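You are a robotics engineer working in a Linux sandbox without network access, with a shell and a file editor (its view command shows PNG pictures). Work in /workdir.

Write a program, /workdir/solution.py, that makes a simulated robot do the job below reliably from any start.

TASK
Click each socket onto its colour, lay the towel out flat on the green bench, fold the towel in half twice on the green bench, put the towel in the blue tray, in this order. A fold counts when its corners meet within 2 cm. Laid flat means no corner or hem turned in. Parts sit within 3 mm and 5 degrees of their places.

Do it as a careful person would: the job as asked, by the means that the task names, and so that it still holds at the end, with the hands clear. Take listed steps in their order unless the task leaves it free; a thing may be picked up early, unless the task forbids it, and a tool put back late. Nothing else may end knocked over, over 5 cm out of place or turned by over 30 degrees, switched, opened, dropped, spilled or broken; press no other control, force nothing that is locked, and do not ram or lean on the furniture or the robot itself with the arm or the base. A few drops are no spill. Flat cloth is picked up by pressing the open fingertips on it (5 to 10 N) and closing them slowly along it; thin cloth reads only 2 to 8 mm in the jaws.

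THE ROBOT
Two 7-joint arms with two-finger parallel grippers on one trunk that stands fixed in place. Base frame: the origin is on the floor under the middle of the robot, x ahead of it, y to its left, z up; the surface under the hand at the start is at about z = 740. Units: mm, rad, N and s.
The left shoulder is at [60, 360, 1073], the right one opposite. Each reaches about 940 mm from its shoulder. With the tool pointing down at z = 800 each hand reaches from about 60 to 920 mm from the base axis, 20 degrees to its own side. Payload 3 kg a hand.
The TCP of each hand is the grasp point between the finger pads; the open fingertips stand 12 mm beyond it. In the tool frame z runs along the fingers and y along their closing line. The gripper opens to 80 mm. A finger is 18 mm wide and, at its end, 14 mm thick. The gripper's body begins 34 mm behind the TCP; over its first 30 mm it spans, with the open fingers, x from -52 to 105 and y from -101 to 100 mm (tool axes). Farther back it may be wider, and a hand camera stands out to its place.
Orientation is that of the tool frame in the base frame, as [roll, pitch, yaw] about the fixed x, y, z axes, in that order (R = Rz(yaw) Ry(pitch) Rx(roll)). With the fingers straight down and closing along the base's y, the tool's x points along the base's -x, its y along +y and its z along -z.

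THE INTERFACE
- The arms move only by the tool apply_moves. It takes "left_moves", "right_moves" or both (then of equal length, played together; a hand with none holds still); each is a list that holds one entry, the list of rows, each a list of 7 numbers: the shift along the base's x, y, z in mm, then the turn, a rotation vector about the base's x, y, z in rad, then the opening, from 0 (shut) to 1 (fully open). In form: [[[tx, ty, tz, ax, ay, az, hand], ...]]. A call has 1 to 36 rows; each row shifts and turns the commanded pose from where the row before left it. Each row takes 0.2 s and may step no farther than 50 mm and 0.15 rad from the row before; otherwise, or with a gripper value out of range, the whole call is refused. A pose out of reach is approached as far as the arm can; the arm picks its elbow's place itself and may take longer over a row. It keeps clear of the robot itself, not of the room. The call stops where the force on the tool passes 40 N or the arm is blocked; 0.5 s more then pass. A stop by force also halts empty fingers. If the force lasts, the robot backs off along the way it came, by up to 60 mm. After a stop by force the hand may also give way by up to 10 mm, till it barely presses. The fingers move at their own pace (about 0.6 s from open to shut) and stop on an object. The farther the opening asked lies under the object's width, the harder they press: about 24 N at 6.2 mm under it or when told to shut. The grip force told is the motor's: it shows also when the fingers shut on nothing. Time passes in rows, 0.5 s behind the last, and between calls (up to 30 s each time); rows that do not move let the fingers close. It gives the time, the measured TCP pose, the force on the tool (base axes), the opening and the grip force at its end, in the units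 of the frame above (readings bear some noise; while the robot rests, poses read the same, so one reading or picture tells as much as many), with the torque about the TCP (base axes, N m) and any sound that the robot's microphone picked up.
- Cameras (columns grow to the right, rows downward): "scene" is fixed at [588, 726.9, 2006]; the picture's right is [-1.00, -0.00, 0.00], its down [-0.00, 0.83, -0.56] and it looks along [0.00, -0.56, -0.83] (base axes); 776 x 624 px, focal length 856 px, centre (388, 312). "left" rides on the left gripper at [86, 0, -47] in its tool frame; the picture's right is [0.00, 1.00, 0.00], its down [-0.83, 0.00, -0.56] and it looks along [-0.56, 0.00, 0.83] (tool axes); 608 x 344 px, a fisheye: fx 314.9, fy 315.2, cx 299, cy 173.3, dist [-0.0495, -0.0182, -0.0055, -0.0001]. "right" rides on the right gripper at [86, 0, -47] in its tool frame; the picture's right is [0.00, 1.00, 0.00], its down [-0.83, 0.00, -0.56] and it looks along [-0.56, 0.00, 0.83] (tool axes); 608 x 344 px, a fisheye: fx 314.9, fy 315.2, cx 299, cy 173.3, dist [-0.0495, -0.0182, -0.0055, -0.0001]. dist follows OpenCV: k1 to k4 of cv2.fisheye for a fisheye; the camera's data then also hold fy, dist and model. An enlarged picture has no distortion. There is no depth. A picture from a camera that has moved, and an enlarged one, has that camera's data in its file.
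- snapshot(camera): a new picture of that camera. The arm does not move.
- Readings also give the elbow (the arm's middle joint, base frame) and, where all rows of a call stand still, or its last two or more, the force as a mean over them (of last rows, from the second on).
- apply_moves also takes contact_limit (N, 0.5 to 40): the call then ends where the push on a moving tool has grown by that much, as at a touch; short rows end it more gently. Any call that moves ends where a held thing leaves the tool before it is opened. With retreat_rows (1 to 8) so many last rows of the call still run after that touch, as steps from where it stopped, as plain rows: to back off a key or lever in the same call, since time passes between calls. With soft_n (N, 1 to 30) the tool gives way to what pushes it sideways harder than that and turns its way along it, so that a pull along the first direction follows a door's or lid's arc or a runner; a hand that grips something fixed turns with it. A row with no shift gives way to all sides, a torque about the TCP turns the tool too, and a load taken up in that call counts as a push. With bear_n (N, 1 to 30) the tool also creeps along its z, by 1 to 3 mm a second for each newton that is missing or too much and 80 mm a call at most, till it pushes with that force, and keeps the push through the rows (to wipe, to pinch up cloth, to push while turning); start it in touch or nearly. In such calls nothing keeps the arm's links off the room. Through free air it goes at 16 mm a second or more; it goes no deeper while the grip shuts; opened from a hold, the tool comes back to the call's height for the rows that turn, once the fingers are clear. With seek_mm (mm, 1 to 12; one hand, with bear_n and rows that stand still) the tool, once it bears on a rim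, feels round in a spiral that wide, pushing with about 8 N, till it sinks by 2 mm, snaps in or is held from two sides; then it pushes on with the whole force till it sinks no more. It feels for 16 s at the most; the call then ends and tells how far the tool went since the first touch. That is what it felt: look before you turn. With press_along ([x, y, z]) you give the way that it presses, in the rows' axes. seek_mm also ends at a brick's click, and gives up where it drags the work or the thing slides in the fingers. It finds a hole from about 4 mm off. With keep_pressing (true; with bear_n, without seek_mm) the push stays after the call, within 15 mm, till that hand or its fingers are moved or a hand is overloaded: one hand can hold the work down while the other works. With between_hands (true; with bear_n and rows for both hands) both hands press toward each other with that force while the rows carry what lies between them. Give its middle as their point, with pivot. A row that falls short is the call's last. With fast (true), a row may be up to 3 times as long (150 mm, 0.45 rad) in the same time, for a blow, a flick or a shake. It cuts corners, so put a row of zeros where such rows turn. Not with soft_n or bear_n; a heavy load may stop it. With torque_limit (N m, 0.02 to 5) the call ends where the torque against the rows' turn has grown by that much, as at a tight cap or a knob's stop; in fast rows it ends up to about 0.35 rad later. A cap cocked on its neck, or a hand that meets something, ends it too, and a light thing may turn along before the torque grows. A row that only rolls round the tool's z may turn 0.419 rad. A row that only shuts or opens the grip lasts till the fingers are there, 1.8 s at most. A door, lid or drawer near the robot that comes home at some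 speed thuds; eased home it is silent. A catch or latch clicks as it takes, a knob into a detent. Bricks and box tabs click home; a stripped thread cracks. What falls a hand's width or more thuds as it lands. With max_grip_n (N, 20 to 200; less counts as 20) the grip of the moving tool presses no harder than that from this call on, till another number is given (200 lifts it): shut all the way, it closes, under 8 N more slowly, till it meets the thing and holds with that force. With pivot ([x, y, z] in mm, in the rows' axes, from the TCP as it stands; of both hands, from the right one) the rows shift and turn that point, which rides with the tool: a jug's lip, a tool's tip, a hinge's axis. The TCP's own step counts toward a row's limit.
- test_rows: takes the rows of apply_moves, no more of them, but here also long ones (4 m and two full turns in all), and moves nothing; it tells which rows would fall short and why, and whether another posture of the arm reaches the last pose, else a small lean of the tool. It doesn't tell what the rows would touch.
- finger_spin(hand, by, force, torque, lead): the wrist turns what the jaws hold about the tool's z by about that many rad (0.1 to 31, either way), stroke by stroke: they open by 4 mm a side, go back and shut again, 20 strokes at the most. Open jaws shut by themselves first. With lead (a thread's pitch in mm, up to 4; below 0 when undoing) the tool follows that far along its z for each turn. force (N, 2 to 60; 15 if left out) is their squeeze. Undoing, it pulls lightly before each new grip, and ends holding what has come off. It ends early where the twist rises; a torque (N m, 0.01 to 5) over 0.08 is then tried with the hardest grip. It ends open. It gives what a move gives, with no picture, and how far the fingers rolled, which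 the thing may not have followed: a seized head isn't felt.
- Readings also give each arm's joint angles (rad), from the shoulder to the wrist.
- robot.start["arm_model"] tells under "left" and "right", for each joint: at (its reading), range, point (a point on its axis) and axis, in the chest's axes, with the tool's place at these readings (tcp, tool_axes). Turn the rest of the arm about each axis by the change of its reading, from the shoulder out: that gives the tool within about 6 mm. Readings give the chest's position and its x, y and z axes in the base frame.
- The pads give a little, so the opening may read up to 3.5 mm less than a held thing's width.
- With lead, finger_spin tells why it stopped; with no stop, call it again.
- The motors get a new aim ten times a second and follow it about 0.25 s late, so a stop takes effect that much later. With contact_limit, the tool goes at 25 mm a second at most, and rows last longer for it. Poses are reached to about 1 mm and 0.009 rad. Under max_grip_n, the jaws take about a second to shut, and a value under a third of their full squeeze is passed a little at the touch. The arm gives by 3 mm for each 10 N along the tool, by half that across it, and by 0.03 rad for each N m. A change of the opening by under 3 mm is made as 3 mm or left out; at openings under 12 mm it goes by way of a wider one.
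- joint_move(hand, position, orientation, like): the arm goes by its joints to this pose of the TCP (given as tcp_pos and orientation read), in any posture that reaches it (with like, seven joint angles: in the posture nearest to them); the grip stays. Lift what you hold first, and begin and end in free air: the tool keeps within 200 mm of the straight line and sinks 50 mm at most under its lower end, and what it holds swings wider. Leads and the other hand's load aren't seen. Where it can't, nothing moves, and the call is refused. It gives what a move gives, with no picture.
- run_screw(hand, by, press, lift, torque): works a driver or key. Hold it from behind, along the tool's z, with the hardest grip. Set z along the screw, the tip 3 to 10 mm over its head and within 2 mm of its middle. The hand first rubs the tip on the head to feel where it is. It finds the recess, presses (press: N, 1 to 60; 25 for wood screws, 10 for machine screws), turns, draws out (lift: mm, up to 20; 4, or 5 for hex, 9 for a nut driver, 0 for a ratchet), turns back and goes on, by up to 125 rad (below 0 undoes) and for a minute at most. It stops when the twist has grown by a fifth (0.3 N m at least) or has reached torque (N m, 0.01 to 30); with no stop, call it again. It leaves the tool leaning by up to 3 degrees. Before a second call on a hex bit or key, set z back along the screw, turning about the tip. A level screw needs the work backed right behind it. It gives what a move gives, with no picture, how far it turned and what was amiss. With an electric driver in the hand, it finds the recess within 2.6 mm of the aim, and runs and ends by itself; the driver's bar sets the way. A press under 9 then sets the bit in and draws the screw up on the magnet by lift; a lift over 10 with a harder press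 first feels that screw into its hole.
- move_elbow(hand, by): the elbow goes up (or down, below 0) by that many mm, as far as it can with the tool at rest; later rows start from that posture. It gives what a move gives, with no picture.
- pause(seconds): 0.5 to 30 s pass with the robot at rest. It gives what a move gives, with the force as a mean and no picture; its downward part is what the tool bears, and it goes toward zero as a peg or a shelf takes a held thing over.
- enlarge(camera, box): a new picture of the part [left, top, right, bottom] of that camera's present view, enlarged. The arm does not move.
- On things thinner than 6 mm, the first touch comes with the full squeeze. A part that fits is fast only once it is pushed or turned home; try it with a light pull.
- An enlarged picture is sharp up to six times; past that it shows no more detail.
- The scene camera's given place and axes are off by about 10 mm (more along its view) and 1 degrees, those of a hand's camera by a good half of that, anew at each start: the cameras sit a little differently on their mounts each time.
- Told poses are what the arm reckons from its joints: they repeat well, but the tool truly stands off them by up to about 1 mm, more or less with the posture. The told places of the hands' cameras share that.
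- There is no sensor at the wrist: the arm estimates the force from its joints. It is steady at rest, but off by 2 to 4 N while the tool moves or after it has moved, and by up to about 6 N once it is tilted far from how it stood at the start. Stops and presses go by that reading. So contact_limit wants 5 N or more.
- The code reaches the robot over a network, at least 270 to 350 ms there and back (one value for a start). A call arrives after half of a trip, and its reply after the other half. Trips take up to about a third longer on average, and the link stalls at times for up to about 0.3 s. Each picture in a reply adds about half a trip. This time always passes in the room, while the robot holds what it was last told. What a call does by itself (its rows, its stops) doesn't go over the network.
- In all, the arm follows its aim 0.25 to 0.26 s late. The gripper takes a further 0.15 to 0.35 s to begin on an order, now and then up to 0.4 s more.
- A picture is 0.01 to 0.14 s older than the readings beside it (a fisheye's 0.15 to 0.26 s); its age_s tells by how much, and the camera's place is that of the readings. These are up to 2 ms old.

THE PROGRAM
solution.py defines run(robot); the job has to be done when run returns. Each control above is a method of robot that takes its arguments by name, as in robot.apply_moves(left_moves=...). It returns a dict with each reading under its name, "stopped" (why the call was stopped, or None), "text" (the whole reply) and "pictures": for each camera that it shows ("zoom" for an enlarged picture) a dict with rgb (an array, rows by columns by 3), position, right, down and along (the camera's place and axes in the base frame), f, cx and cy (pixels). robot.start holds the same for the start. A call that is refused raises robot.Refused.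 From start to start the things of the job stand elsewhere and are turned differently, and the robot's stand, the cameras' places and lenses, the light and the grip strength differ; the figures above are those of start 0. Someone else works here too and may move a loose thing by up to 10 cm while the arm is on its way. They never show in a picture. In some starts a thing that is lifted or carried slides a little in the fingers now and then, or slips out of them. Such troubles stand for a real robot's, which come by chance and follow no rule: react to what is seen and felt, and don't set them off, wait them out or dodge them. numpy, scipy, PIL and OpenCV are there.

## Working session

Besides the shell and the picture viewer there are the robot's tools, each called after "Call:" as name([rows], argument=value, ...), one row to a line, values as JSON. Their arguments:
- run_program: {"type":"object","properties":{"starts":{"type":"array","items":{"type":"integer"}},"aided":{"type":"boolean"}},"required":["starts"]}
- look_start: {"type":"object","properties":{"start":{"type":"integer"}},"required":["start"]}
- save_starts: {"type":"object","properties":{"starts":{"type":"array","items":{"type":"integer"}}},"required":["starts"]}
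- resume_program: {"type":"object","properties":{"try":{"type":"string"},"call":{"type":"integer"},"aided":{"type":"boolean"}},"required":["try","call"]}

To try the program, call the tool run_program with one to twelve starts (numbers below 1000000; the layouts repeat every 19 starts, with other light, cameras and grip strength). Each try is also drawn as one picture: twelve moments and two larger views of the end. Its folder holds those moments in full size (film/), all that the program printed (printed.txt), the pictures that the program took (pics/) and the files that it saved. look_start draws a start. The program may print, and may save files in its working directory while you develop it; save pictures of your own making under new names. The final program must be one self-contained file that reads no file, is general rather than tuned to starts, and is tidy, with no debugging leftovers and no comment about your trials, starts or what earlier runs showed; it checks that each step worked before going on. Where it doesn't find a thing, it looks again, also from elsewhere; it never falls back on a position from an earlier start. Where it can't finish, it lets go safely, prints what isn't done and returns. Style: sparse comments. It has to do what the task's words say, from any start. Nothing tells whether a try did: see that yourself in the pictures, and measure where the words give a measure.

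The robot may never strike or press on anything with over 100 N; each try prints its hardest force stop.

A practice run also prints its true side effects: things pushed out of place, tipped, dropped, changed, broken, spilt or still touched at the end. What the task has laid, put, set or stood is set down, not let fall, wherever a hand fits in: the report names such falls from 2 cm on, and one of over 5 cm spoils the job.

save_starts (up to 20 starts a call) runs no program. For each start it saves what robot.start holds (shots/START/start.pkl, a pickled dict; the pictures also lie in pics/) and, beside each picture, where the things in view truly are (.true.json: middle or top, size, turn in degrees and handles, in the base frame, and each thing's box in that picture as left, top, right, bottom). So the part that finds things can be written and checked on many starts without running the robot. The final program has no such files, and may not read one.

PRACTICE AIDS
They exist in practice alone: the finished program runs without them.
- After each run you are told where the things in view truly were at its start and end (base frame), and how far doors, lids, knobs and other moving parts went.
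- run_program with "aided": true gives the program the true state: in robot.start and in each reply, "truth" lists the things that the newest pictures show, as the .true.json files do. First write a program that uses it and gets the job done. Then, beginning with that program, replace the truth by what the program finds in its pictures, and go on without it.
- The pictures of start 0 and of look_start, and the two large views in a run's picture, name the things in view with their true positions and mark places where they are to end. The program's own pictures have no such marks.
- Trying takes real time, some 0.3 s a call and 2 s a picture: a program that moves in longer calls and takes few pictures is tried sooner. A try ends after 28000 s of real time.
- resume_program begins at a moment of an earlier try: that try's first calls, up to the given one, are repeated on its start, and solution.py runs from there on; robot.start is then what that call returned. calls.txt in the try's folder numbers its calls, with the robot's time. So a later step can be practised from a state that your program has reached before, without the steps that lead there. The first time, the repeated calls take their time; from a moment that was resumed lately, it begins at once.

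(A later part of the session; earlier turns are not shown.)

View /workdir/dev/v.png

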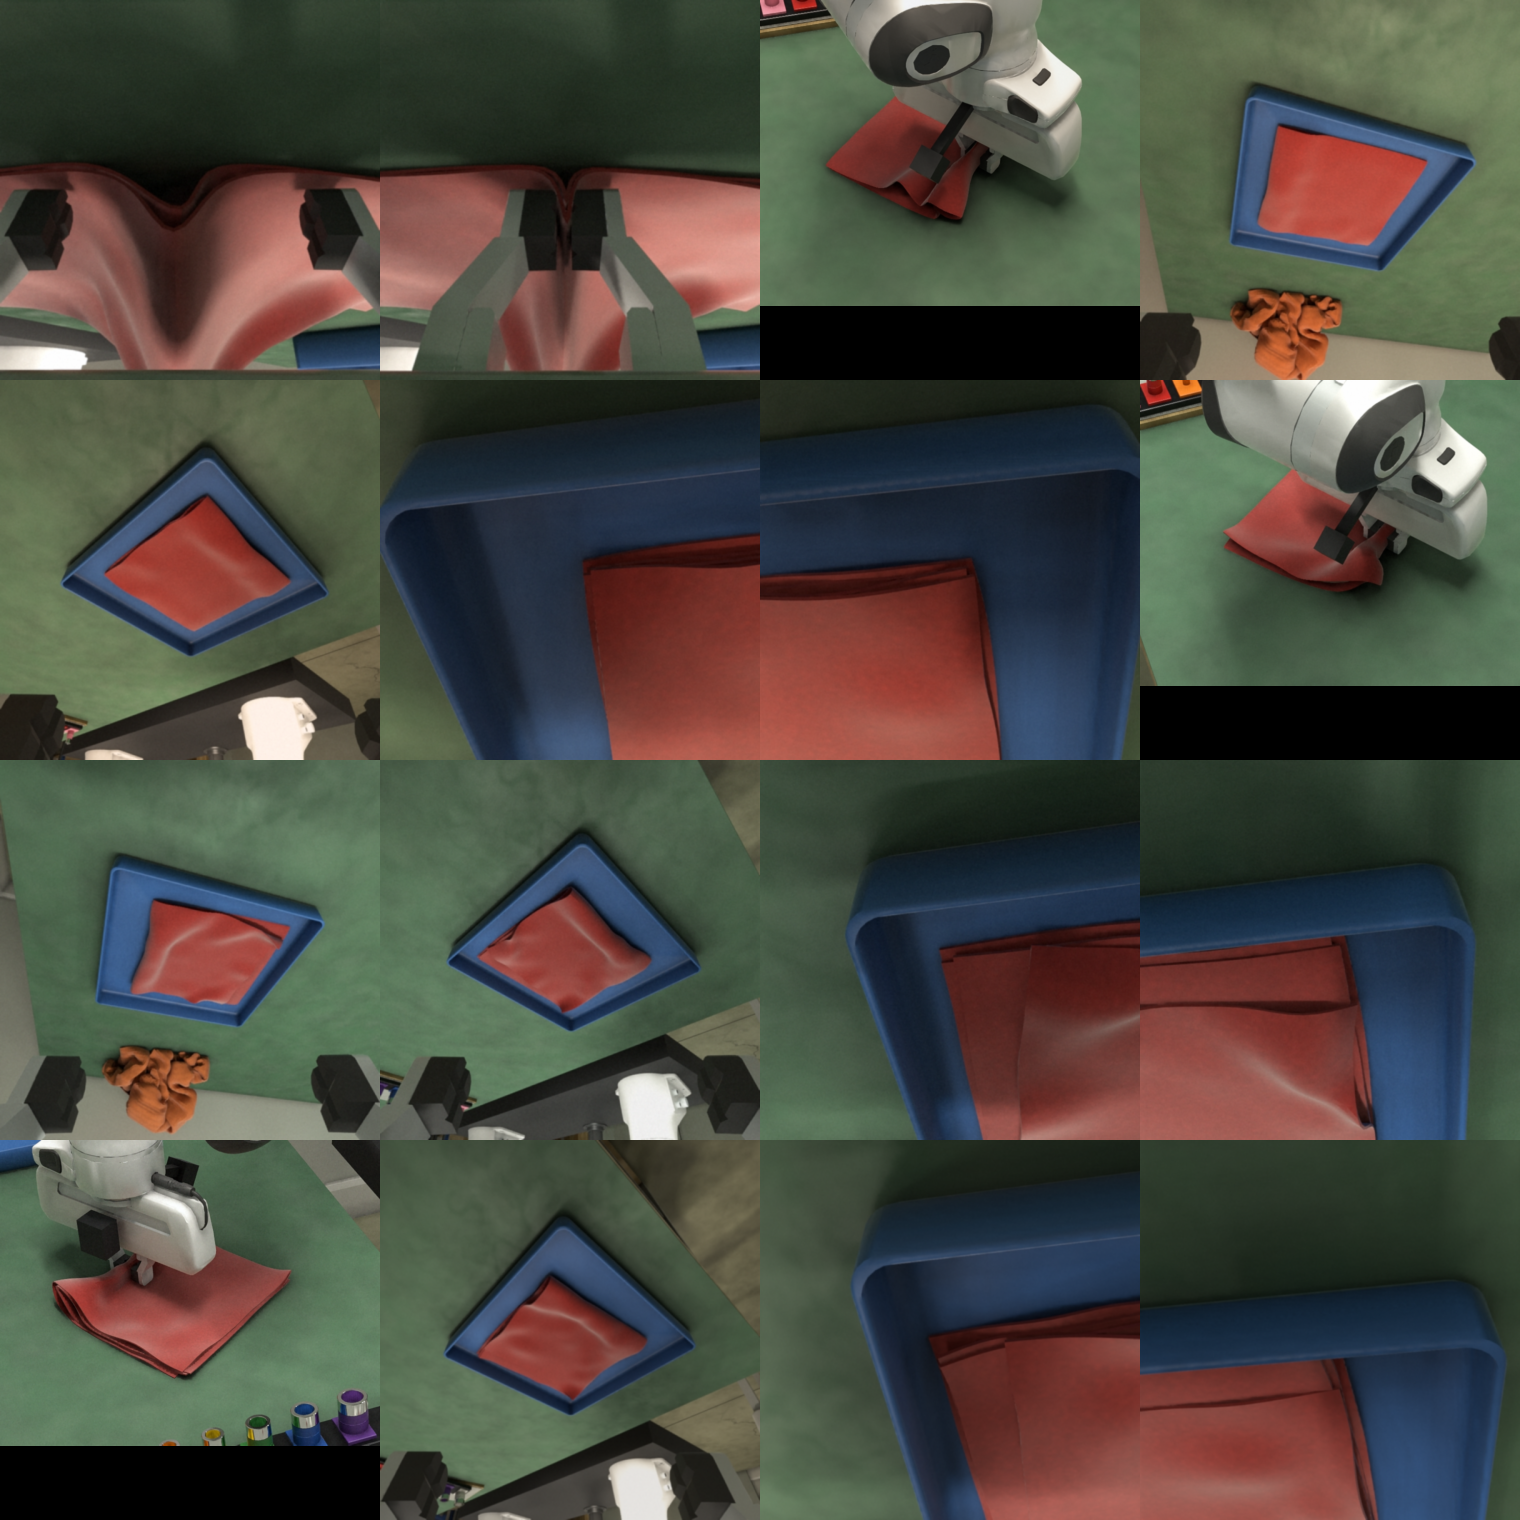

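```bash
cd /workdir; ls; wc -l src/*; cat dev/build.sh; cat dev/x25.py
```

```text
dev
pics
runs
shots
solution.py
src
start0
    89 src/10_head.py
   168 src/20_view.py
   157 src/30_rail.py
   128 src/40_sockets.py
   206 src/50_arms.py
   468 src/60_socket_job.py
   126 src/70_cloth.py
    88 src/75_tray.py
   565 src/80_towel_job.py
    19 src/90_run.py
  2014 total
#!/bin/bash
# build.sh [experiment.py] -> development build with hooks;  build.sh final -> clean file
cd /workdir
if [ "$1" = final ]; then cat src/[0-9]*.py | grep -v '^ *note(' > solution.py; else cat src/[0-9]*.py $1 dev/hooks.py > solution.py; fi
python3 -c "import ast;ast.parse(open('solution.py').read())" && wc -l solution.py
HARD_CAP=1560; CAP=1300
class TimeUp(Exception): pass
_spread=TowelJob.spread
def _spread2(self,*a):
    if self.arms.now['clock']>CAP: raise TimeUp
    return _spread(self,*a)
TowelJob.spread=_spread2
_check=TowelJob.check_in_tray
def near_views(job,xy):
    arms=job.arms
    for yaw in (3.0,-1.7):
        p,axes=arms.viewpoint('right',at(xy,CLOTH+7),yaw,-0.1,160)
        arms.move({'right':[(at(arms.tcp('right'),BENCH+130),),(at(p,BENCH+130),axes,80),(p,)]}); arms.look('right',at(xy,CLOTH+7),55)
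    arms.rise('right',BENCH+150)
def _check2(self):
    try: _check(self)
    finally:
        C=np.array(towel_truth(self)['own_corners'])
        if np.ptp(C,axis=0).max()<70: near_views(self,C.mean(0)[:2])
TowelJob.check_in_tray=_check2
def run(robot):
    global TENT,SCOOP
    k=int(round(robot.start['left_tcp_pos'][0]*10))
    TENT,SCOOP=(60,68)[k&1],(56,66)[k>>1&1]; note('VARIANT',TENT,SCOOP)
    arms=Arms(robot); sj=SocketJob(arms)
    try: sj.run(); note('SOCKETS done',arms.now['clock'])
    except Trouble as e: note('SOCKETS FAILED',e); sj.use(sj.main_hand)
    job=TowelJob(arms,sj.rail,sj.board)
    try: job.run()
    except Trouble as e: note('FAILED',e)
    except TimeUp: note('TIME UP'); return
    job.return_tray(); arms.park(*HANDS); arms.look('scene',at(job.tray.place.middle,BENCH),250); note('END',truth(job))
```

```bash
cd /workdir; cat src/80_towel_job.py
```

```text
# ---------------------------------------------------------------- spreading and folding the towel

TOUCH = BENCH + 14
HOVER = BENCH + 75
HANG = BENCH + 385
FOLD_HANG = BENCH + 205
HELD, HELD_DOUBLE, HELD_FOURFOLD = 0.8, 3.3, 6.0
PINCH, WIDE_PINCH, SCOOP = 42, 52, 66
INSET, TENT = 15, 64
ROUNDS, ATTEMPTS = 30, 8
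FIRST_LAY, SECOND_LAY = way(np.radians(235)), way(np.radians(-50))


def arc_course(centre, lay):
    """Points and headings along which a hanging fold is laid down round a centre."""
    start = centre - 121 * lay
    return [(at(start, FOLD_HANG), heading(lay))] + [
        (at(start + 196 * lay * np.sin(t) ** 1.18, TOUCH + 13 + 157 * max(np.cos(t), 0) ** 1.18), heading(lay))
        for t in np.linspace(0, np.pi / 2, 11)]


def edge_course(start, lay):
    """The same for a fold that is first drawn in over the bench's edge, which keeps its ends from turning under."""
    low, turn = BENCH + 140, heading(lay)
    bend = [start + [115, 0] + 126 * np.array([np.sin(abs(a)), np.sign(a) * (1 - np.cos(a))]) for a in np.linspace(0, turn, 6)]
    return ([(at(start, FOLD_HANG), 0), (at(start, low), 0)]
            + [(at(xy, low - 15 * t), t * turn) for xy, t in zip(bend, np.linspace(0, 1, 6))]
            + [(at(bend[-1] + 150 * lay, TOUCH + 13), turn)])


def lay_path(end, ahead, height=HANG):
    """The way along which the hanging towel is drawn down, so that its hem trails and it has no slack."""
    knee = at(end - 315 * ahead, height - 50)
    return [at(end - 425 * ahead, height), *np.linspace(knee, at(end, TOUCH + 13), 6)]


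def ease(station):
    return {hand: eased(hand, *pose) for hand, pose in station.items()}


class TowelJob:
    """A station is a dict of (position, axes) for the hands at work."""

    def __init__(self, arms, rail, board):
        self.arms, self.tray = arms, Tray(arms)
        self.left_out = [rail.outline(10), board.outline(10)]
        self.left_limit = np.r_[rail.outline(), board.outline()][:, 1].min()
        sockets = [Socket(c, rail.seat(c), rail.up).hull(2) for c in range(8)]
        self.fixtures = np.concatenate(sockets + [np.linspace(rail.hull()[:4], rail.hull()[4:], 40).reshape(-1, 3),
                                                  board.rim(BOARD)])
        self.near_edge = 315.0
        self.slack = 0.0
        self.tried = []
        self.chance = np.random.default_rng(0)

    @property
    def middle(self):
        return np.array([max(self.near_edge + 212, 540), self.left_limit - 262])

    def run(self):
        self.make_room()
        for attempt in range(ATTEMPTS):
            self.slack = max(attempt - 2, 0)
            try:
                return self.put_in_tray(self.fold_again(self.fold_once(self.lay_flat(afresh=attempt > 0))))
            except Trouble as trouble:
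                note("TROUBLE", trouble)
                self.let_go()
                if attempt == ATTEMPTS - 1:
                    raise

    # -- looking

    def make_room(self):
        """Measures the bench, and slides the tray aside and square to it."""
        views = self.views_round(self.middle, 480)
        grid = Grid([100, self.left_limit - 480], [700, self.left_limit - 30], 2.0)
        maps = [view.flatten(grid, BENCH) for view in views]
        top = np.all([(np.maximum(bench_likeness(rgb), cloth_evidence(rgb)) > 0.4) | (free < 0.9) for rgb, free in maps], axis=0)
        self.near_edge = grid.xy[np.cumsum(top.mean(1) - 0.35).argmin(), 0, 0] + 2
        self.left_out.append(Rectangle((self.near_edge - 495, 0), 0, (500, 1500)).outline())
        note("bench", self.near_edge, self.left_limit)
        self.clear_tray((520, self.left_limit - 520))

    def clear_tray(self, xy):
        self.arms.park("left")
        self.tray.find(xy)
        place = self.tray.place
        shift = np.array([self.middle[0] + 20, min(self.left_limit - 645, place.middle[1])]) - place.middle
        if abs(shift[0]) > 60 or shift[1] < -15 or abs(place.angle) > 0.15:
            self.tray.slide(shift, -place.angle)

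    def views_round(self, middle, radius):
        arms, views = self.arms, []
        for far in HANDS:
            goals = {}
            for hand in HANDS:
                p, axes = arms.viewpoint(hand, at(middle, BENCH), -SIDE[hand] * (2.36 if hand == far else 0.9), 0, 500)
                goals[hand] = [(at(arms.tcp(hand), max(arms.tcp(hand)[2], BENCH + 120)),), (p, axes, 80)]
            arms.move(goals)
            views += [arms.look(hand, at(middle, BENCH), radius) for hand in HANDS]
        for hand in HANDS:
            arms.straighten(hand)
        return views

    def survey(self):
        for shift, radius in (((0, 0), 350), ((0, -150), 520), ((60, 150), 520)):
            views = self.views_round(self.middle + shift, radius)
            if self.tray.has_strayed(views, Grid(self.middle - 240, self.middle + 240, 4.0)):
                note("STRAYED")
                self.clear_tray(self.tray.place.middle)
                views = self.views_round(self.middle + shift, radius)
            towel = Towel(views, self.middle + shift, self.left_out)
            note("STATE", towel.share, truth(self, towel), *([towel.lengths, towel.gaps, towel.astray, towel.curls] if towel.share > 0.05 else []))
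            if towel.share > 0.1:
                return towel
        raise Trouble("the towel was not found")

    # -- planning

    def possible(self, *stations, opening=50):
        """Whether the arms can take these stations, clear of each other and of the things about."""
        obstacles = np.r_[self.fixtures, self.tray.place.rim(RIM)] + 8 * UP
        for station in stations:
            for hand, (p, axes) in station.items():
                if (not in_reach(hand, p, axes) or wrist_angle(hand, p, lean_and_yaw(hand, p, axes)[3])[1] > 2.6
                        or p[2] < HOVER and min(clearance(p + 8 * UP, axes, o, obstacles) for o in (0, opening / 2, opening)) < 7):
                    return False
            if len(station) == 2 and arms_apart(station) < (25 if station["left"][0][2] < HOVER else 15):
                return False
        return True

    def pressing(self, hand, xy, yaw, opening, pitch=0.0):
        """A pose with both fingertips on the cloth, leaning about their line if the arm needs it; or None."""
        poses = ((at(xy, TOUCH + 9 * abs(pitch + lean)), tool(yaw, pitch + lean)) for lean in (0, 0.12, -0.12, 0.25, -0.25))
        return next((pose for pose in poses if self.possible({hand: pose}, opening=opening)), None)

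    def within_bounds(self, corners, overhang=0.0):
        rim = np.linspace(corners, np.roll(corners, 1, 0), 12).reshape(-1, 2)
        return (corners[:, 0].min() > self.near_edge + 5 - overhang and corners[:, 1].max() < self.left_limit - 8
                and self.tray.place.outside(rim).min() > 5)

    # -- handling cloth

    def follow(self, *stations, step=45.0, **options):
        return self.arms.move({hand: [station[hand] for station in stations] for hand in stations[0]}, step, **options)

    def holding(self):
        return [hand for hand in HANDS if self.arms.opening[hand] < 1 and self.arms.width(hand) > HELD]

    def carry(self, *stations, step=25.0):
        for _ in range(3):
            stopped = self.follow(*map(ease, stations), step=step)
            if len(self.holding()) < len(stations[0]):
                raise Trouble("the towel slipped out of the fingers")
            misses = [max(norm(self.arms.tcp(hand) - p) for hand, (p, _) in station.items()) for station in stations]
            if stopped or misses[-1] < 25:
                break
            stations = stations[int(np.argmin(misses)):]
        if stopped or misses[-1] >= 25:
            raise Trouble("a hand did not get through with the towel")

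    def hover(self, station, opening):
        """Brings the hands over a station, each from its own side; a hand that is not needed keeps away."""
        arms, goals = self.arms, {}
        for hand in HANDS:
            here, side = arms.tcp(hand), SIDE[hand]
            p, axes = station.get(hand, (at((400, 560 * side), 0), tool()))
            wide = at((p[0], side * max(side * p[1], side * self.middle[1] + 200)), BENCH + (150 if hand in station else 330))
            if len(station) == 1 and hand in station and norm(here[:2] - p[:2]) < 400 and here[2] < BENCH + 200:
                wide = at((here + p) / 2, HOVER + 30)
            goals[hand] = [(at(here, max(here[2], HOVER + 30)),), (*eased(hand, wide, axes), opening),
                           eased(hand, at(p, HOVER) if hand in station else wide, axes)]
        arms.travel(goals)

    def touch(self, station, opening):
        self.arms.travel({hand: [(p + 12 * UP, axes, opening)] for hand, (p, axes) in station.items()}, step=25)
        self.arms.move({hand: (p + UP,) for hand, (p, _) in station.items()}, step=5, contact_limit=9)

    def withdraw(self, hands):
        arms = self.arms
        apart = 50 * unit(at(arms.tcp("left") - arms.tcp("right"), 0)) * (len(hands) == 2)
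        high = {hand: at(arms.tcp(hand), max(arms.tcp(hand)[2], HOVER + 15)) for hand in hands}
        arms.move({hand: [eased(hand, q, arms.pose(hand)[1]) for q in (p, p + SIDE[hand] * apart + 20 * UP)]
                   for hand, p in high.items()}, step=30)

    def pinch(self, station, opening, tries=3, least=HELD):
        """Closes fingertips that touch the cloth; a hand that gets too little tries wider."""
        arms = self.arms
        for more in range(tries):
            wide = opening + 8 * more
            if more:
                for hand in set(station) & set(self.holding()):
                    arms.grip([hand], np.arange(12, opening - 8, 8))
                arms.move({hand: [(at(p, TOUCH + 20),), (None, None, wide), ()] for hand, (p, _) in station.items()})
                self.touch(station, wide)
            arms.grip(station, [wide, *np.arange(wide, 0, -8), 0, 0, 0], bear_n=7 + more)
            self.tighten(station)
            note("pinched", [arms.width(hand) for hand in station])
            station = {hand: pose for hand, pose in station.items() if arms.width(hand) <= least}
            if not station:
                return
        raise Trouble("the fingers missed the towel")

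    def tighten(self, hands):
        """Fingers that close slowly on cloth may stop before they press; those are shut anew."""
        for openings, limit in (([0] * 4, 60), ([13, 0, 0], 200)):
            slack = [hand for hand in hands if self.arms.now[hand + "_grip_force"] < 12]
            if slack:
                self.arms.grip(slack, openings, max_grip_n=limit)

    def release(self, hands, ahead, stroke=False):
        """Opens the fingers and takes them up, out of the pleat's way; or first strokes a hem that lies back on top."""
        self.arms.grip(hands, [30])
        poses = {hand: self.arms.pose(hand) for hand in hands}
        shifts = [at(40 * ahead, -6)] if stroke else [at(12 * ahead, 12), at(25 * ahead, 45)]
        self.follow(*(ease({hand: (p + shift, axes) for hand, (p, axes) in poses.items()}) for shift in shifts), step=12)
        self.withdraw(hands)

    def let_go(self):
        """Gets the hands empty and clear after a mishap, laying down what they hold."""
        arms, hands = self.arms, self.holding()
        if len(hands) == 1 and arms.tcp(hands[0])[2] > HOVER:
            try:
                return self.lay_by_one(hands[0])
            except Trouble:
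                hands = self.holding()
        if hands:
            inward = max(self.middle[0] - min(arms.tcp(hand)[0] for hand in hands), 0)
            arms.move({hand: [(arms.tcp(hand) + [inward, 0, 30],), (at(arms.tcp(hand) + [inward, 0, 0], HOVER),)] for hand in hands})
            arms.move({hand: (at(arms.tcp(hand), TOUCH + 10),) for hand in hands}, step=5, contact_limit=9)
        arms.grip(HANDS, [40])
        self.withdraw(HANDS)

    # -- laying it flat

    def lay_flat(self, afresh=False):
        sweeps, shares, curl_allowed = 0, [0.0] * 2 * afresh, 14.0
        for _ in range(ROUNDS):
            towel = self.survey()
            shares.append(towel.share)
            square = towel.is_oblong(0, TOWEL + 2, TOWEL + 2, 13, 70) and towel.astray.max() < 12 and not afresh
            square = square and self.within_bounds(towel.corners) and np.abs(towel.middle - self.middle).max() < 40
            flaps = np.flatnonzero(towel.gaps > (14 if sweeps else 11))
            afresh = False
            try:
                if square and not len(flaps):
                    # The far right corner ends at the bottom, where the other layers hold it down.
                    if (np.roll(towel.curls, -towel.facing([-1, 0])) - [0, 0, 7, 0]).max() < curl_allowed:
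                        return towel
                    curl_allowed += 3
                if square and len(flaps) and sweeps < 2:
                    sweeps += 1
                    for k in flaps:
                        self.sweep(towel, k)
                elif towel.outline[:, 0].min() < self.near_edge + 12:
                    self.drag(towel, np.array([80.0, 0]))
                else:
                    tangled = len(shares) > 2 and max(shares[-3:]) < 0.6
                    sweeps, shares = 0, [] if tangled else shares
                    self.spread(towel, tangled)
            except Trouble as trouble:
                note("TROUBLE", trouble)
                self.let_go()
        raise Trouble("the towel would not lie flat")

    def abreast(self, x, z, span, axes):
        return {hand: (np.array([x, self.middle[1] + SIDE[hand] * span / 2, z]), axes[hand]) for hand in HANDS}

    def hem_grasps(self, hand, tip, run):
        """Poses that scoop up the hem beside a tip, each with the way out; a pinch would crease a corner for good."""
        xy, out = tip.beside(run)
        poses = (self.pressing(hand, xy - INSET * out, heading(out) + turn, PINCH + 8) for turn in (np.pi / 2, -np.pi / 2))
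        return [(*pose, out) for pose in poses if pose]

    def plan_spread(self, towel, tips, beside):
        """How to take two tips, one to a hand: the stations from the pinch till it hangs, and the way along x that its top faces away from."""
        line = tips["left"].xy - tips["right"].xy
        lay = 1 if (towel.middle - tips["right"].xy) @ across(line) > 0 else -1
        plans = []
        for grasps in product(*(self.hem_grasps(hand, tip, -lay * SIDE[hand] * beside) for hand, tip in tips.items())):
            middle, half = (grasps[0][0] + grasps[1][0]) / 2, (grasps[0][0] - grasps[1][0]) / 2
            swing, shrink = wrap(np.pi / 2 - heading(half)), max(norm(half) - 12, 105) / norm(half) - 1
            stations, strains = [{} for _ in range(7)], []
            for hand, (p, axes, out) in zip(HANDS, grasps):
                yaw = lean_and_yaw(hand, p, axes)[3]
                turn = swing + np.clip(wrap(heading([lay, 0]) - heading(out) - swing), -1.2, 1.2)
                final, strain = wrist_angle(hand, self.middle + [0, 150 * SIDE[hand]], yaw + turn)
< truncated lines 291-297 >
...max(strains), stations))
        return plans and (min(plans, key=lambda plan: plan[0])[1], lay)

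    def spread(self, towel, tangled):
        """Takes the towel by what seem to be neighbouring corners, or else by one tip, and lays it down afresh."""
        tips = towel.tips()
        in_vain = [xy for share, xy in self.tried[-10:] if abs(share - towel.share) < 0.04]
        worth = {tip: np.sqrt(tip.crisp) + 0.15 * self.chance.random() - 0.35 * sum(norm(tip.xy - xy) < 50 for xy in in_vain)
                 for tip in tips}

        def merit(pair):
            line = pair[0].xy - pair[1].xy
            length = norm(line)
            return worth[pair[0]] + worth[pair[1]] + (length / 350 if length < TOWEL + 18 else 0) + 0.15 * line[1] / length

        pairs = [pair for pair in permutations(tips, 2) if norm(pair[0].xy - pair[1].xy) > 170 and (pair[0].xy - pair[1].xy)[1] > -90]
        pairs = sorted(pairs, key=merit, reverse=True)[:0 if tangled else 6]
        nearly_flat = towel.share > 0.85 and towel.is_oblong(0, TOWEL, TOWEL, 60, 60)
        if nearly_flat and (towel.share > 0.96 or len(in_vain) < 4):
            near = towel.facing([-1, 0])
            pairs.insert(0, (towel.corner_tip(near), towel.corner_tip(near + 1)))
        for pair in pairs:
            plan = self.plan_spread(towel, dict(zip(HANDS, pair)), 70 if nearly_flat else 42)
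            if plan:
                note("## spread", plan[1], [(t.xy, t.crisp, label(self, t)) for t in pair])
                self.tried += [(towel.share, tip.xy) for tip in pair]
                return self.lay_by_two(*plan)
        for tip in sorted(tips, key=worth.get, reverse=True):
            for hand, run in product(sorted(HANDS, key=lambda h: -SIDE[h] * tip.xy[1]), (42, -42)):
                for p, axes, _ in self.hem_grasps(hand, tip, run):
                    note("## by one", hand, tip.xy, tip.crisp, label(self, tip))
                    self.tried.append((towel.share, tip.xy))
                    self.hover({hand: (p, axes)}, PINCH)
                    self.touch({hand: (p, axes)}, PINCH)
                    self.pinch({hand: (p, axes)}, PINCH)
                    return self.lay_by_one(hand)
        self.drag(towel, self.middle - towel.middle)

    def lay_by_two(self, stations, lay):
        """Lifts the towel by two places, pulls it taut and draws it onto the bench.

        If it seems to hang by one hem, it is drawn in over the bench's edge, which keeps the other from turning under.
        """
        arms = self.arms
        self.hover(stations[0], PINCH)
        self.touch(stations[0], PINCH)
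        self.pinch(stations[0], PINCH, tries=2)
        self.carry({hand: (p + 30 * UP, axes) for hand, (p, axes) in stations[0].items()}, *stations[1:], step=40)
        axes = {hand: pose[1] for hand, pose in stations[-1].items()}
        taut = self.follow(self.abreast(self.middle[0], HANG, 400, axes), step=4, contact_limit=5)
        span = norm(arms.tcp("left") - arms.tcp("right")) - (12 if taut else 0)
        note("taut", span, [arms.width(hand) for hand in HANDS])
        ahead = np.array([1.0 if span < 335 else lay, 0])
        if span < 335:
            start, end = self.near_edge - 32, self.middle[0] + 170
            path = [(start, HANG), *np.linspace((start, HANG - 100), (end, TOUCH + 13), 7)]
        else:
            path = [p[::2] for p in lay_path(self.middle + 165 * ahead, ahead)]
        self.carry(*(self.abreast(x, z, span, axes) for x, z in path))
        self.release(HANDS, ahead, stroke=ahead[0] != lay)

    def lay_by_one(self, hand):
        arms = self.arms
        arms.park(other_hand(hand))
        for ahead in map(way, SIDE[hand] * np.radians([127, 145, 165, 20])):
            down = [{hand: (p, tool())} for p in lay_path(self.middle + 235 * ahead, ahead, HANG + 70)]
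            if self.possible(*map(ease, down)):
                break
        here, axes = arms.pose(hand)
        self.carry({hand: (at(here, max(here[2], BENCH + 300)), tool(lean_and_yaw(hand, here, axes)[3]))}, *down, step=35)
        self.release([hand], ahead)

    def drag(self, towel, shift):
        """Presses on the towel, well forward on the line that its rear end is to follow, and slides it."""
        ahead = unit(shift)
        rear = towel.outline[towel.outline @ ahead < (towel.outline @ ahead).min() + 10].mean(0)
        spots = towel.grid.xy[cv2.erode(np.uint8(towel.mask), disc(14)) > 0][::97]
        for xy in spots[np.argsort(2 * np.abs((spots - rear) @ across(ahead)) - np.minimum((spots - rear) @ ahead, 300))]:
            for hand, turn in product(sorted(HANDS, key=lambda h: -SIDE[h] * xy[1]), (0, np.pi)):
                end = self.pressing(hand, xy + shift, heading(shift) + turn, 30)
                station = end and {hand: (at(xy, end[0][2]), end[1])}
                if end and self.possible(station, opening=30):
                    note("## drag", hand, xy, shift)
                    self.hover(station, 30)
                    self.touch(station, 30)
                    count = int(norm(shift) / 10) + 1
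                    self.arms.play({hand: [[*share * shift, 0, 0, 0, 0, 30 / 80] for share in [0, 0] + [1 / count] * count]}, bear_n=5)
                    return self.withdraw([hand])
        raise Trouble("the towel is out of reach")

    def sweep(self, towel, k):
        """Strokes a corner outward with one hand while the other holds the towel down."""
        arms, corner = self.arms, towel.corners[k]
        out = unit(towel.normals[k] + towel.normals[k - 1])
        for hand, turn, aside in product(sorted(HANDS, key=lambda h: -SIDE[h] * out[1]), (0, np.pi), (0, 1, 2)):
            other = other_hand(hand)
            start, end = (self.pressing(hand, corner - inside * out, heading(out) + turn, 10) for inside in (2 * towel.gaps[k] + 25, 8))
            spot = towel.middle - 40 * out + [0, 60 * aside * SIDE[other]]
            anchor = self.pressing(other, spot, 0, 10)
            if start and end and anchor and self.possible({hand: (start[0], end[1]), other: anchor}, {hand: end, other: anchor}, opening=10):
                break
        else:
            return
        note("## sweep", hand, corner, towel.gaps[k])
        station = {hand: (at(start[0], end[0][2]), end[1]), other: anchor}
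        self.hover(station, 0)
        self.touch(station, 0)
        arms.grip([other], [0] * 3, bear_n=10, keep_pressing=True)
        arms.grip([hand], [0] * 2, bear_n=3)
        z = arms.tcp(hand)[2] + 2
        arms.move({hand: [(at(arms.tcp(hand), z),), (at(end[0], z),)]}, step=6)
        arms.grip([hand], [0] * 6, bear_n=8)
        self.withdraw(HANDS)

    # -- folding

    def fold_stations(self, station, facing, course):
        """The stations that lift the cloth by its middle line, so that the halves hang together, and take it along a course.

        The half that looks toward facing comes to lie beneath, with the fold ahead.
        """
        if None in station.values():
            raise Trouble("the towel lies out of reach")
        middle = sum(p for p, _ in station.values())[:2] / 2
        course = [(p, wrap(angle - heading(facing))) for p, angle in course]
        swing = [(at(middle + t * (course[0][0][:2] - middle), FOLD_HANG), t * course[0][1]) for t in np.linspace(0, 1, 8)]
        stations = [{hand: (point + rot(turn * UP) @ at(p[:2] - middle + 2 * unit(p[:2] - middle), 0), rot(turn * UP) @ axes)
                     for hand, (p, axes) in station.items()} for point, turn in swing + course[1:]]
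        if not self.possible(station, *map(ease, stations[::2] + stations[-1:])):
            raise Trouble("the towel lies where it cannot be folded")
        return stations

    def reach_unmoved(self, towel, station, opening):
        """Brings the hands over a station; tells whether the towel still lies there as it did."""
        self.hover(station, opening)
        if all(towel.still_at(self.arms.look(hand, at(p, CLOTH), 60), p[:2]) for hand, (p, _) in station.items()):
            return True
        note("MOVED")
        self.withdraw(station)
        return False

    def on_hem(self, hand, towel, side, inside, lean=0.0):
        """A pose that pinches a pleat square to a side, at its middle."""
        out = towel.normals[side % 4]
        return self.pressing(hand, towel.on_side(side) - inside * out, heading(-out), 60, -lean)

    def fold_once(self, towel):
        for _ in range(3):
            near = towel.facing([-1, 0])
            station = {hand: self.on_hem(hand, towel, near - SIDE[hand], 11) for hand in HANDS}
            centre = np.array([max(self.near_edge + 222, 490), self.left_limit - 240])
            stations = self.fold_stations(station, towel.normals[near], arc_course(centre, FIRST_LAY))
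            note("## fold 1")
            if self.reach_unmoved(towel, station, WIDE_PINCH):
                self.touch(station, WIDE_PINCH)
                self.pinch(station, WIDE_PINCH)
                self.carry(*stations[:8])
                self.carry(*stations[8:], step=20)
                self.release(HANDS, FIRST_LAY)
                strip = self.survey()
                if not strip.is_oblong(strip.facing(FIRST_LAY), TOWEL + 1, TOWEL / 2, 13, 13):
                    raise Trouble("the first fold is not neat")
                return strip
            towel = self.survey()
        raise Trouble("the towel does not lie still")

    def take_both_layers(self, station, out):
        """Lifts the strip's spine till both open hems arch up together, then closes on the arch clear of the bench."""
        arms, spine, hem = self.arms, {"right": station["right"]}, station["left"][0]
        self.touch(spine, WIDE_PINCH + 4)
        self.pinch(spine, WIDE_PINCH + 4, least=HELD_DOUBLE)
        p, axes = station["right"]
        self.carry({"right": (p + at(11 * out, TENT), rot(at(-0.05 * across(out), 0)) @ axes)}, step=15)
        for above in (6, 2):
            arms.go("left", (at(hem, BENCH + 55), None, 76), (hem + 20 * UP,), (hem + above * UP,), step=15)
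            note(arms.look("left", hem, 50).name)
            arms.grip(["left"], [*np.arange(76, 0, -8), 0, 0, 0])
            self.tighten(["left"])
            note("arch", arms.width("left"), TENT, arms.look("left", hem, 50).name)
            if arms.width("left") > HELD_DOUBLE:
                return
            arms.grip(["left"], [40, 76])
        raise Trouble("the fingers missed the lower layer")

    def fold_again(self, strip):
        for _ in range(3):
            spine = strip.facing(FIRST_LAY)
            station = {"left": self.on_hem("left", strip, spine + 2, 14, 0.2), "right": self.on_hem("right", strip, spine, 9, 0.06)}
            course = edge_course(np.array([self.near_edge - 38, self.middle[1] + 137]), SECOND_LAY)
            stations = self.fold_stations(station, strip.normals[(spine + 1) % 4], course)
            note("## fold 2")
            if self.reach_unmoved(strip, station, WIDE_PINCH):
                self.take_both_layers(station, strip.normals[(spine + 2) % 4])
                self.carry(*stations[:9])
                note("hangs", [self.arms.width(hand) for hand in HANDS], self.arms.look("scene", at(course[1][0], 800), 200).name, truth(self))
                self.carry(*stations[9:], step=20)
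                self.release(HANDS, SECOND_LAY)
                return self.survey()
            strip = self.survey()
        raise Trouble("the towel does not lie still")

    # -- into the tray

    def scoop(self, station, out):
        """Takes hold of the fold: the inner finger stays put and pins the layers while the outer one sweeps them up to it."""
        arms = self.arms
        self.touch(station, SCOOP)
        gaps = np.r_[[SCOOP] * 3, np.arange(SCOOP - 4, 8, -4), [0] * 4]
        creep = np.r_[0, 0, -np.diff(np.maximum(gaps, 6))[:-1]] / 2
        arms.play({"right": [[*-c * out, 0, 0, 0, 0, gap / 80] for c, gap in zip(creep, gaps)]}, bear_n=9)
        self.tighten(station)
        note("spine", arms.width("right"), SCOOP, arms.look("scene", at(arms.tcp("right")[:2] - 50 * out, CLOTH), 160).name, truth(self))
        if arms.width("right") > HELD_FOURFOLD:
            return True
        arms.grip(station, [30])
        self.withdraw(station)
        return False

    def put_in_tray(self, packet):
        arms, tray = self.arms, self.tray
        for _ in range(3):
            if not self.is_neat(packet):
                raise Trouble("the second fold is not neat")
            arms.park("left")
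            tray.find(tray.place.middle)
            k = packet.facing(SECOND_LAY)
            out = packet.normals[k]
            axes = rot(at(0.04 * across(out), 0)) @ tool(heading(out) + np.pi / 2)
            station = {"right": (at(packet.on_side(k) - (SCOOP / 2 - 5) * out, TOUCH), axes)}
            note("## tow")
            if self.reach_unmoved(packet, station, SCOOP) and self.scoop(station, out):
                self.tow(out)
                return self.check_in_tray()
            packet = self.survey()
        raise Trouble("the folded towel could not be taken")

    def tow(self, out):
        """Tows the folded towel by its fold over the tray's rim, so that it stays flat."""
        arms, place = self.arms, self.tray.place
        into = min(np.r_[place.axes.T, -place.axes.T], key=lambda axis: axis[1])
        p = arms.tcp("right")
        tail, stations = p[:2] - 90 * out, []
        for q in [p + 12 * UP] + [at(place.middle + along * into, TOUCH + height)
                                  for along, height in ((-260, 25), (-170, 60), (-70, 60), (20, 40), (44, 14))]:
            for r in np.linspace(p, q, int(norm(q - p) / 20) + 2)[1:]:
                tail = r[:2] + 90 * unit(tail - r[:2])
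                stations.append({"right": (r, tool(heading(r[:2] - tail) + np.pi / 2))})
            p = q
        self.carry(*stations)
        arms.grip(["right"], [30])
        arms.rise("right", BENCH + 120)

    def is_neat(self, packet, slack=0.0):
        """Whether the corners meet: a layer that falls short makes another stick out, and a skewed one blunts a corner."""
        slack += self.slack
        return packet.share > 0.2 and packet.is_oblong(0, TOWEL / 2 - 2, TOWEL / 2 - 2, 15 + slack, 12 + slack)

    def check_in_tray(self):
        place = self.tray.place
        packet = Towel([self.tray.overlook(place.middle, yaw, -0.2, 240) for yaw in (0.3, 2.4)], place.middle, z=CLOTH + 5)
        note("IN TRAY", packet.share, truth(self, packet), *([packet.lengths, packet.gaps, packet.astray, place.outside(packet.outline).max()] if packet.share > 0.05 else []))
        if not self.is_neat(packet, 0) or place.outside(packet.outline).max() > 0:
            raise Trouble("the towel does not lie neatly in the tray")

    def return_tray(self):
        if self.tray.place:
            self.arms.park("left")
            self.tray.find(self.tray.place.middle)
            self.tray.slide(-self.tray.moved, -self.tray.turned)
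```

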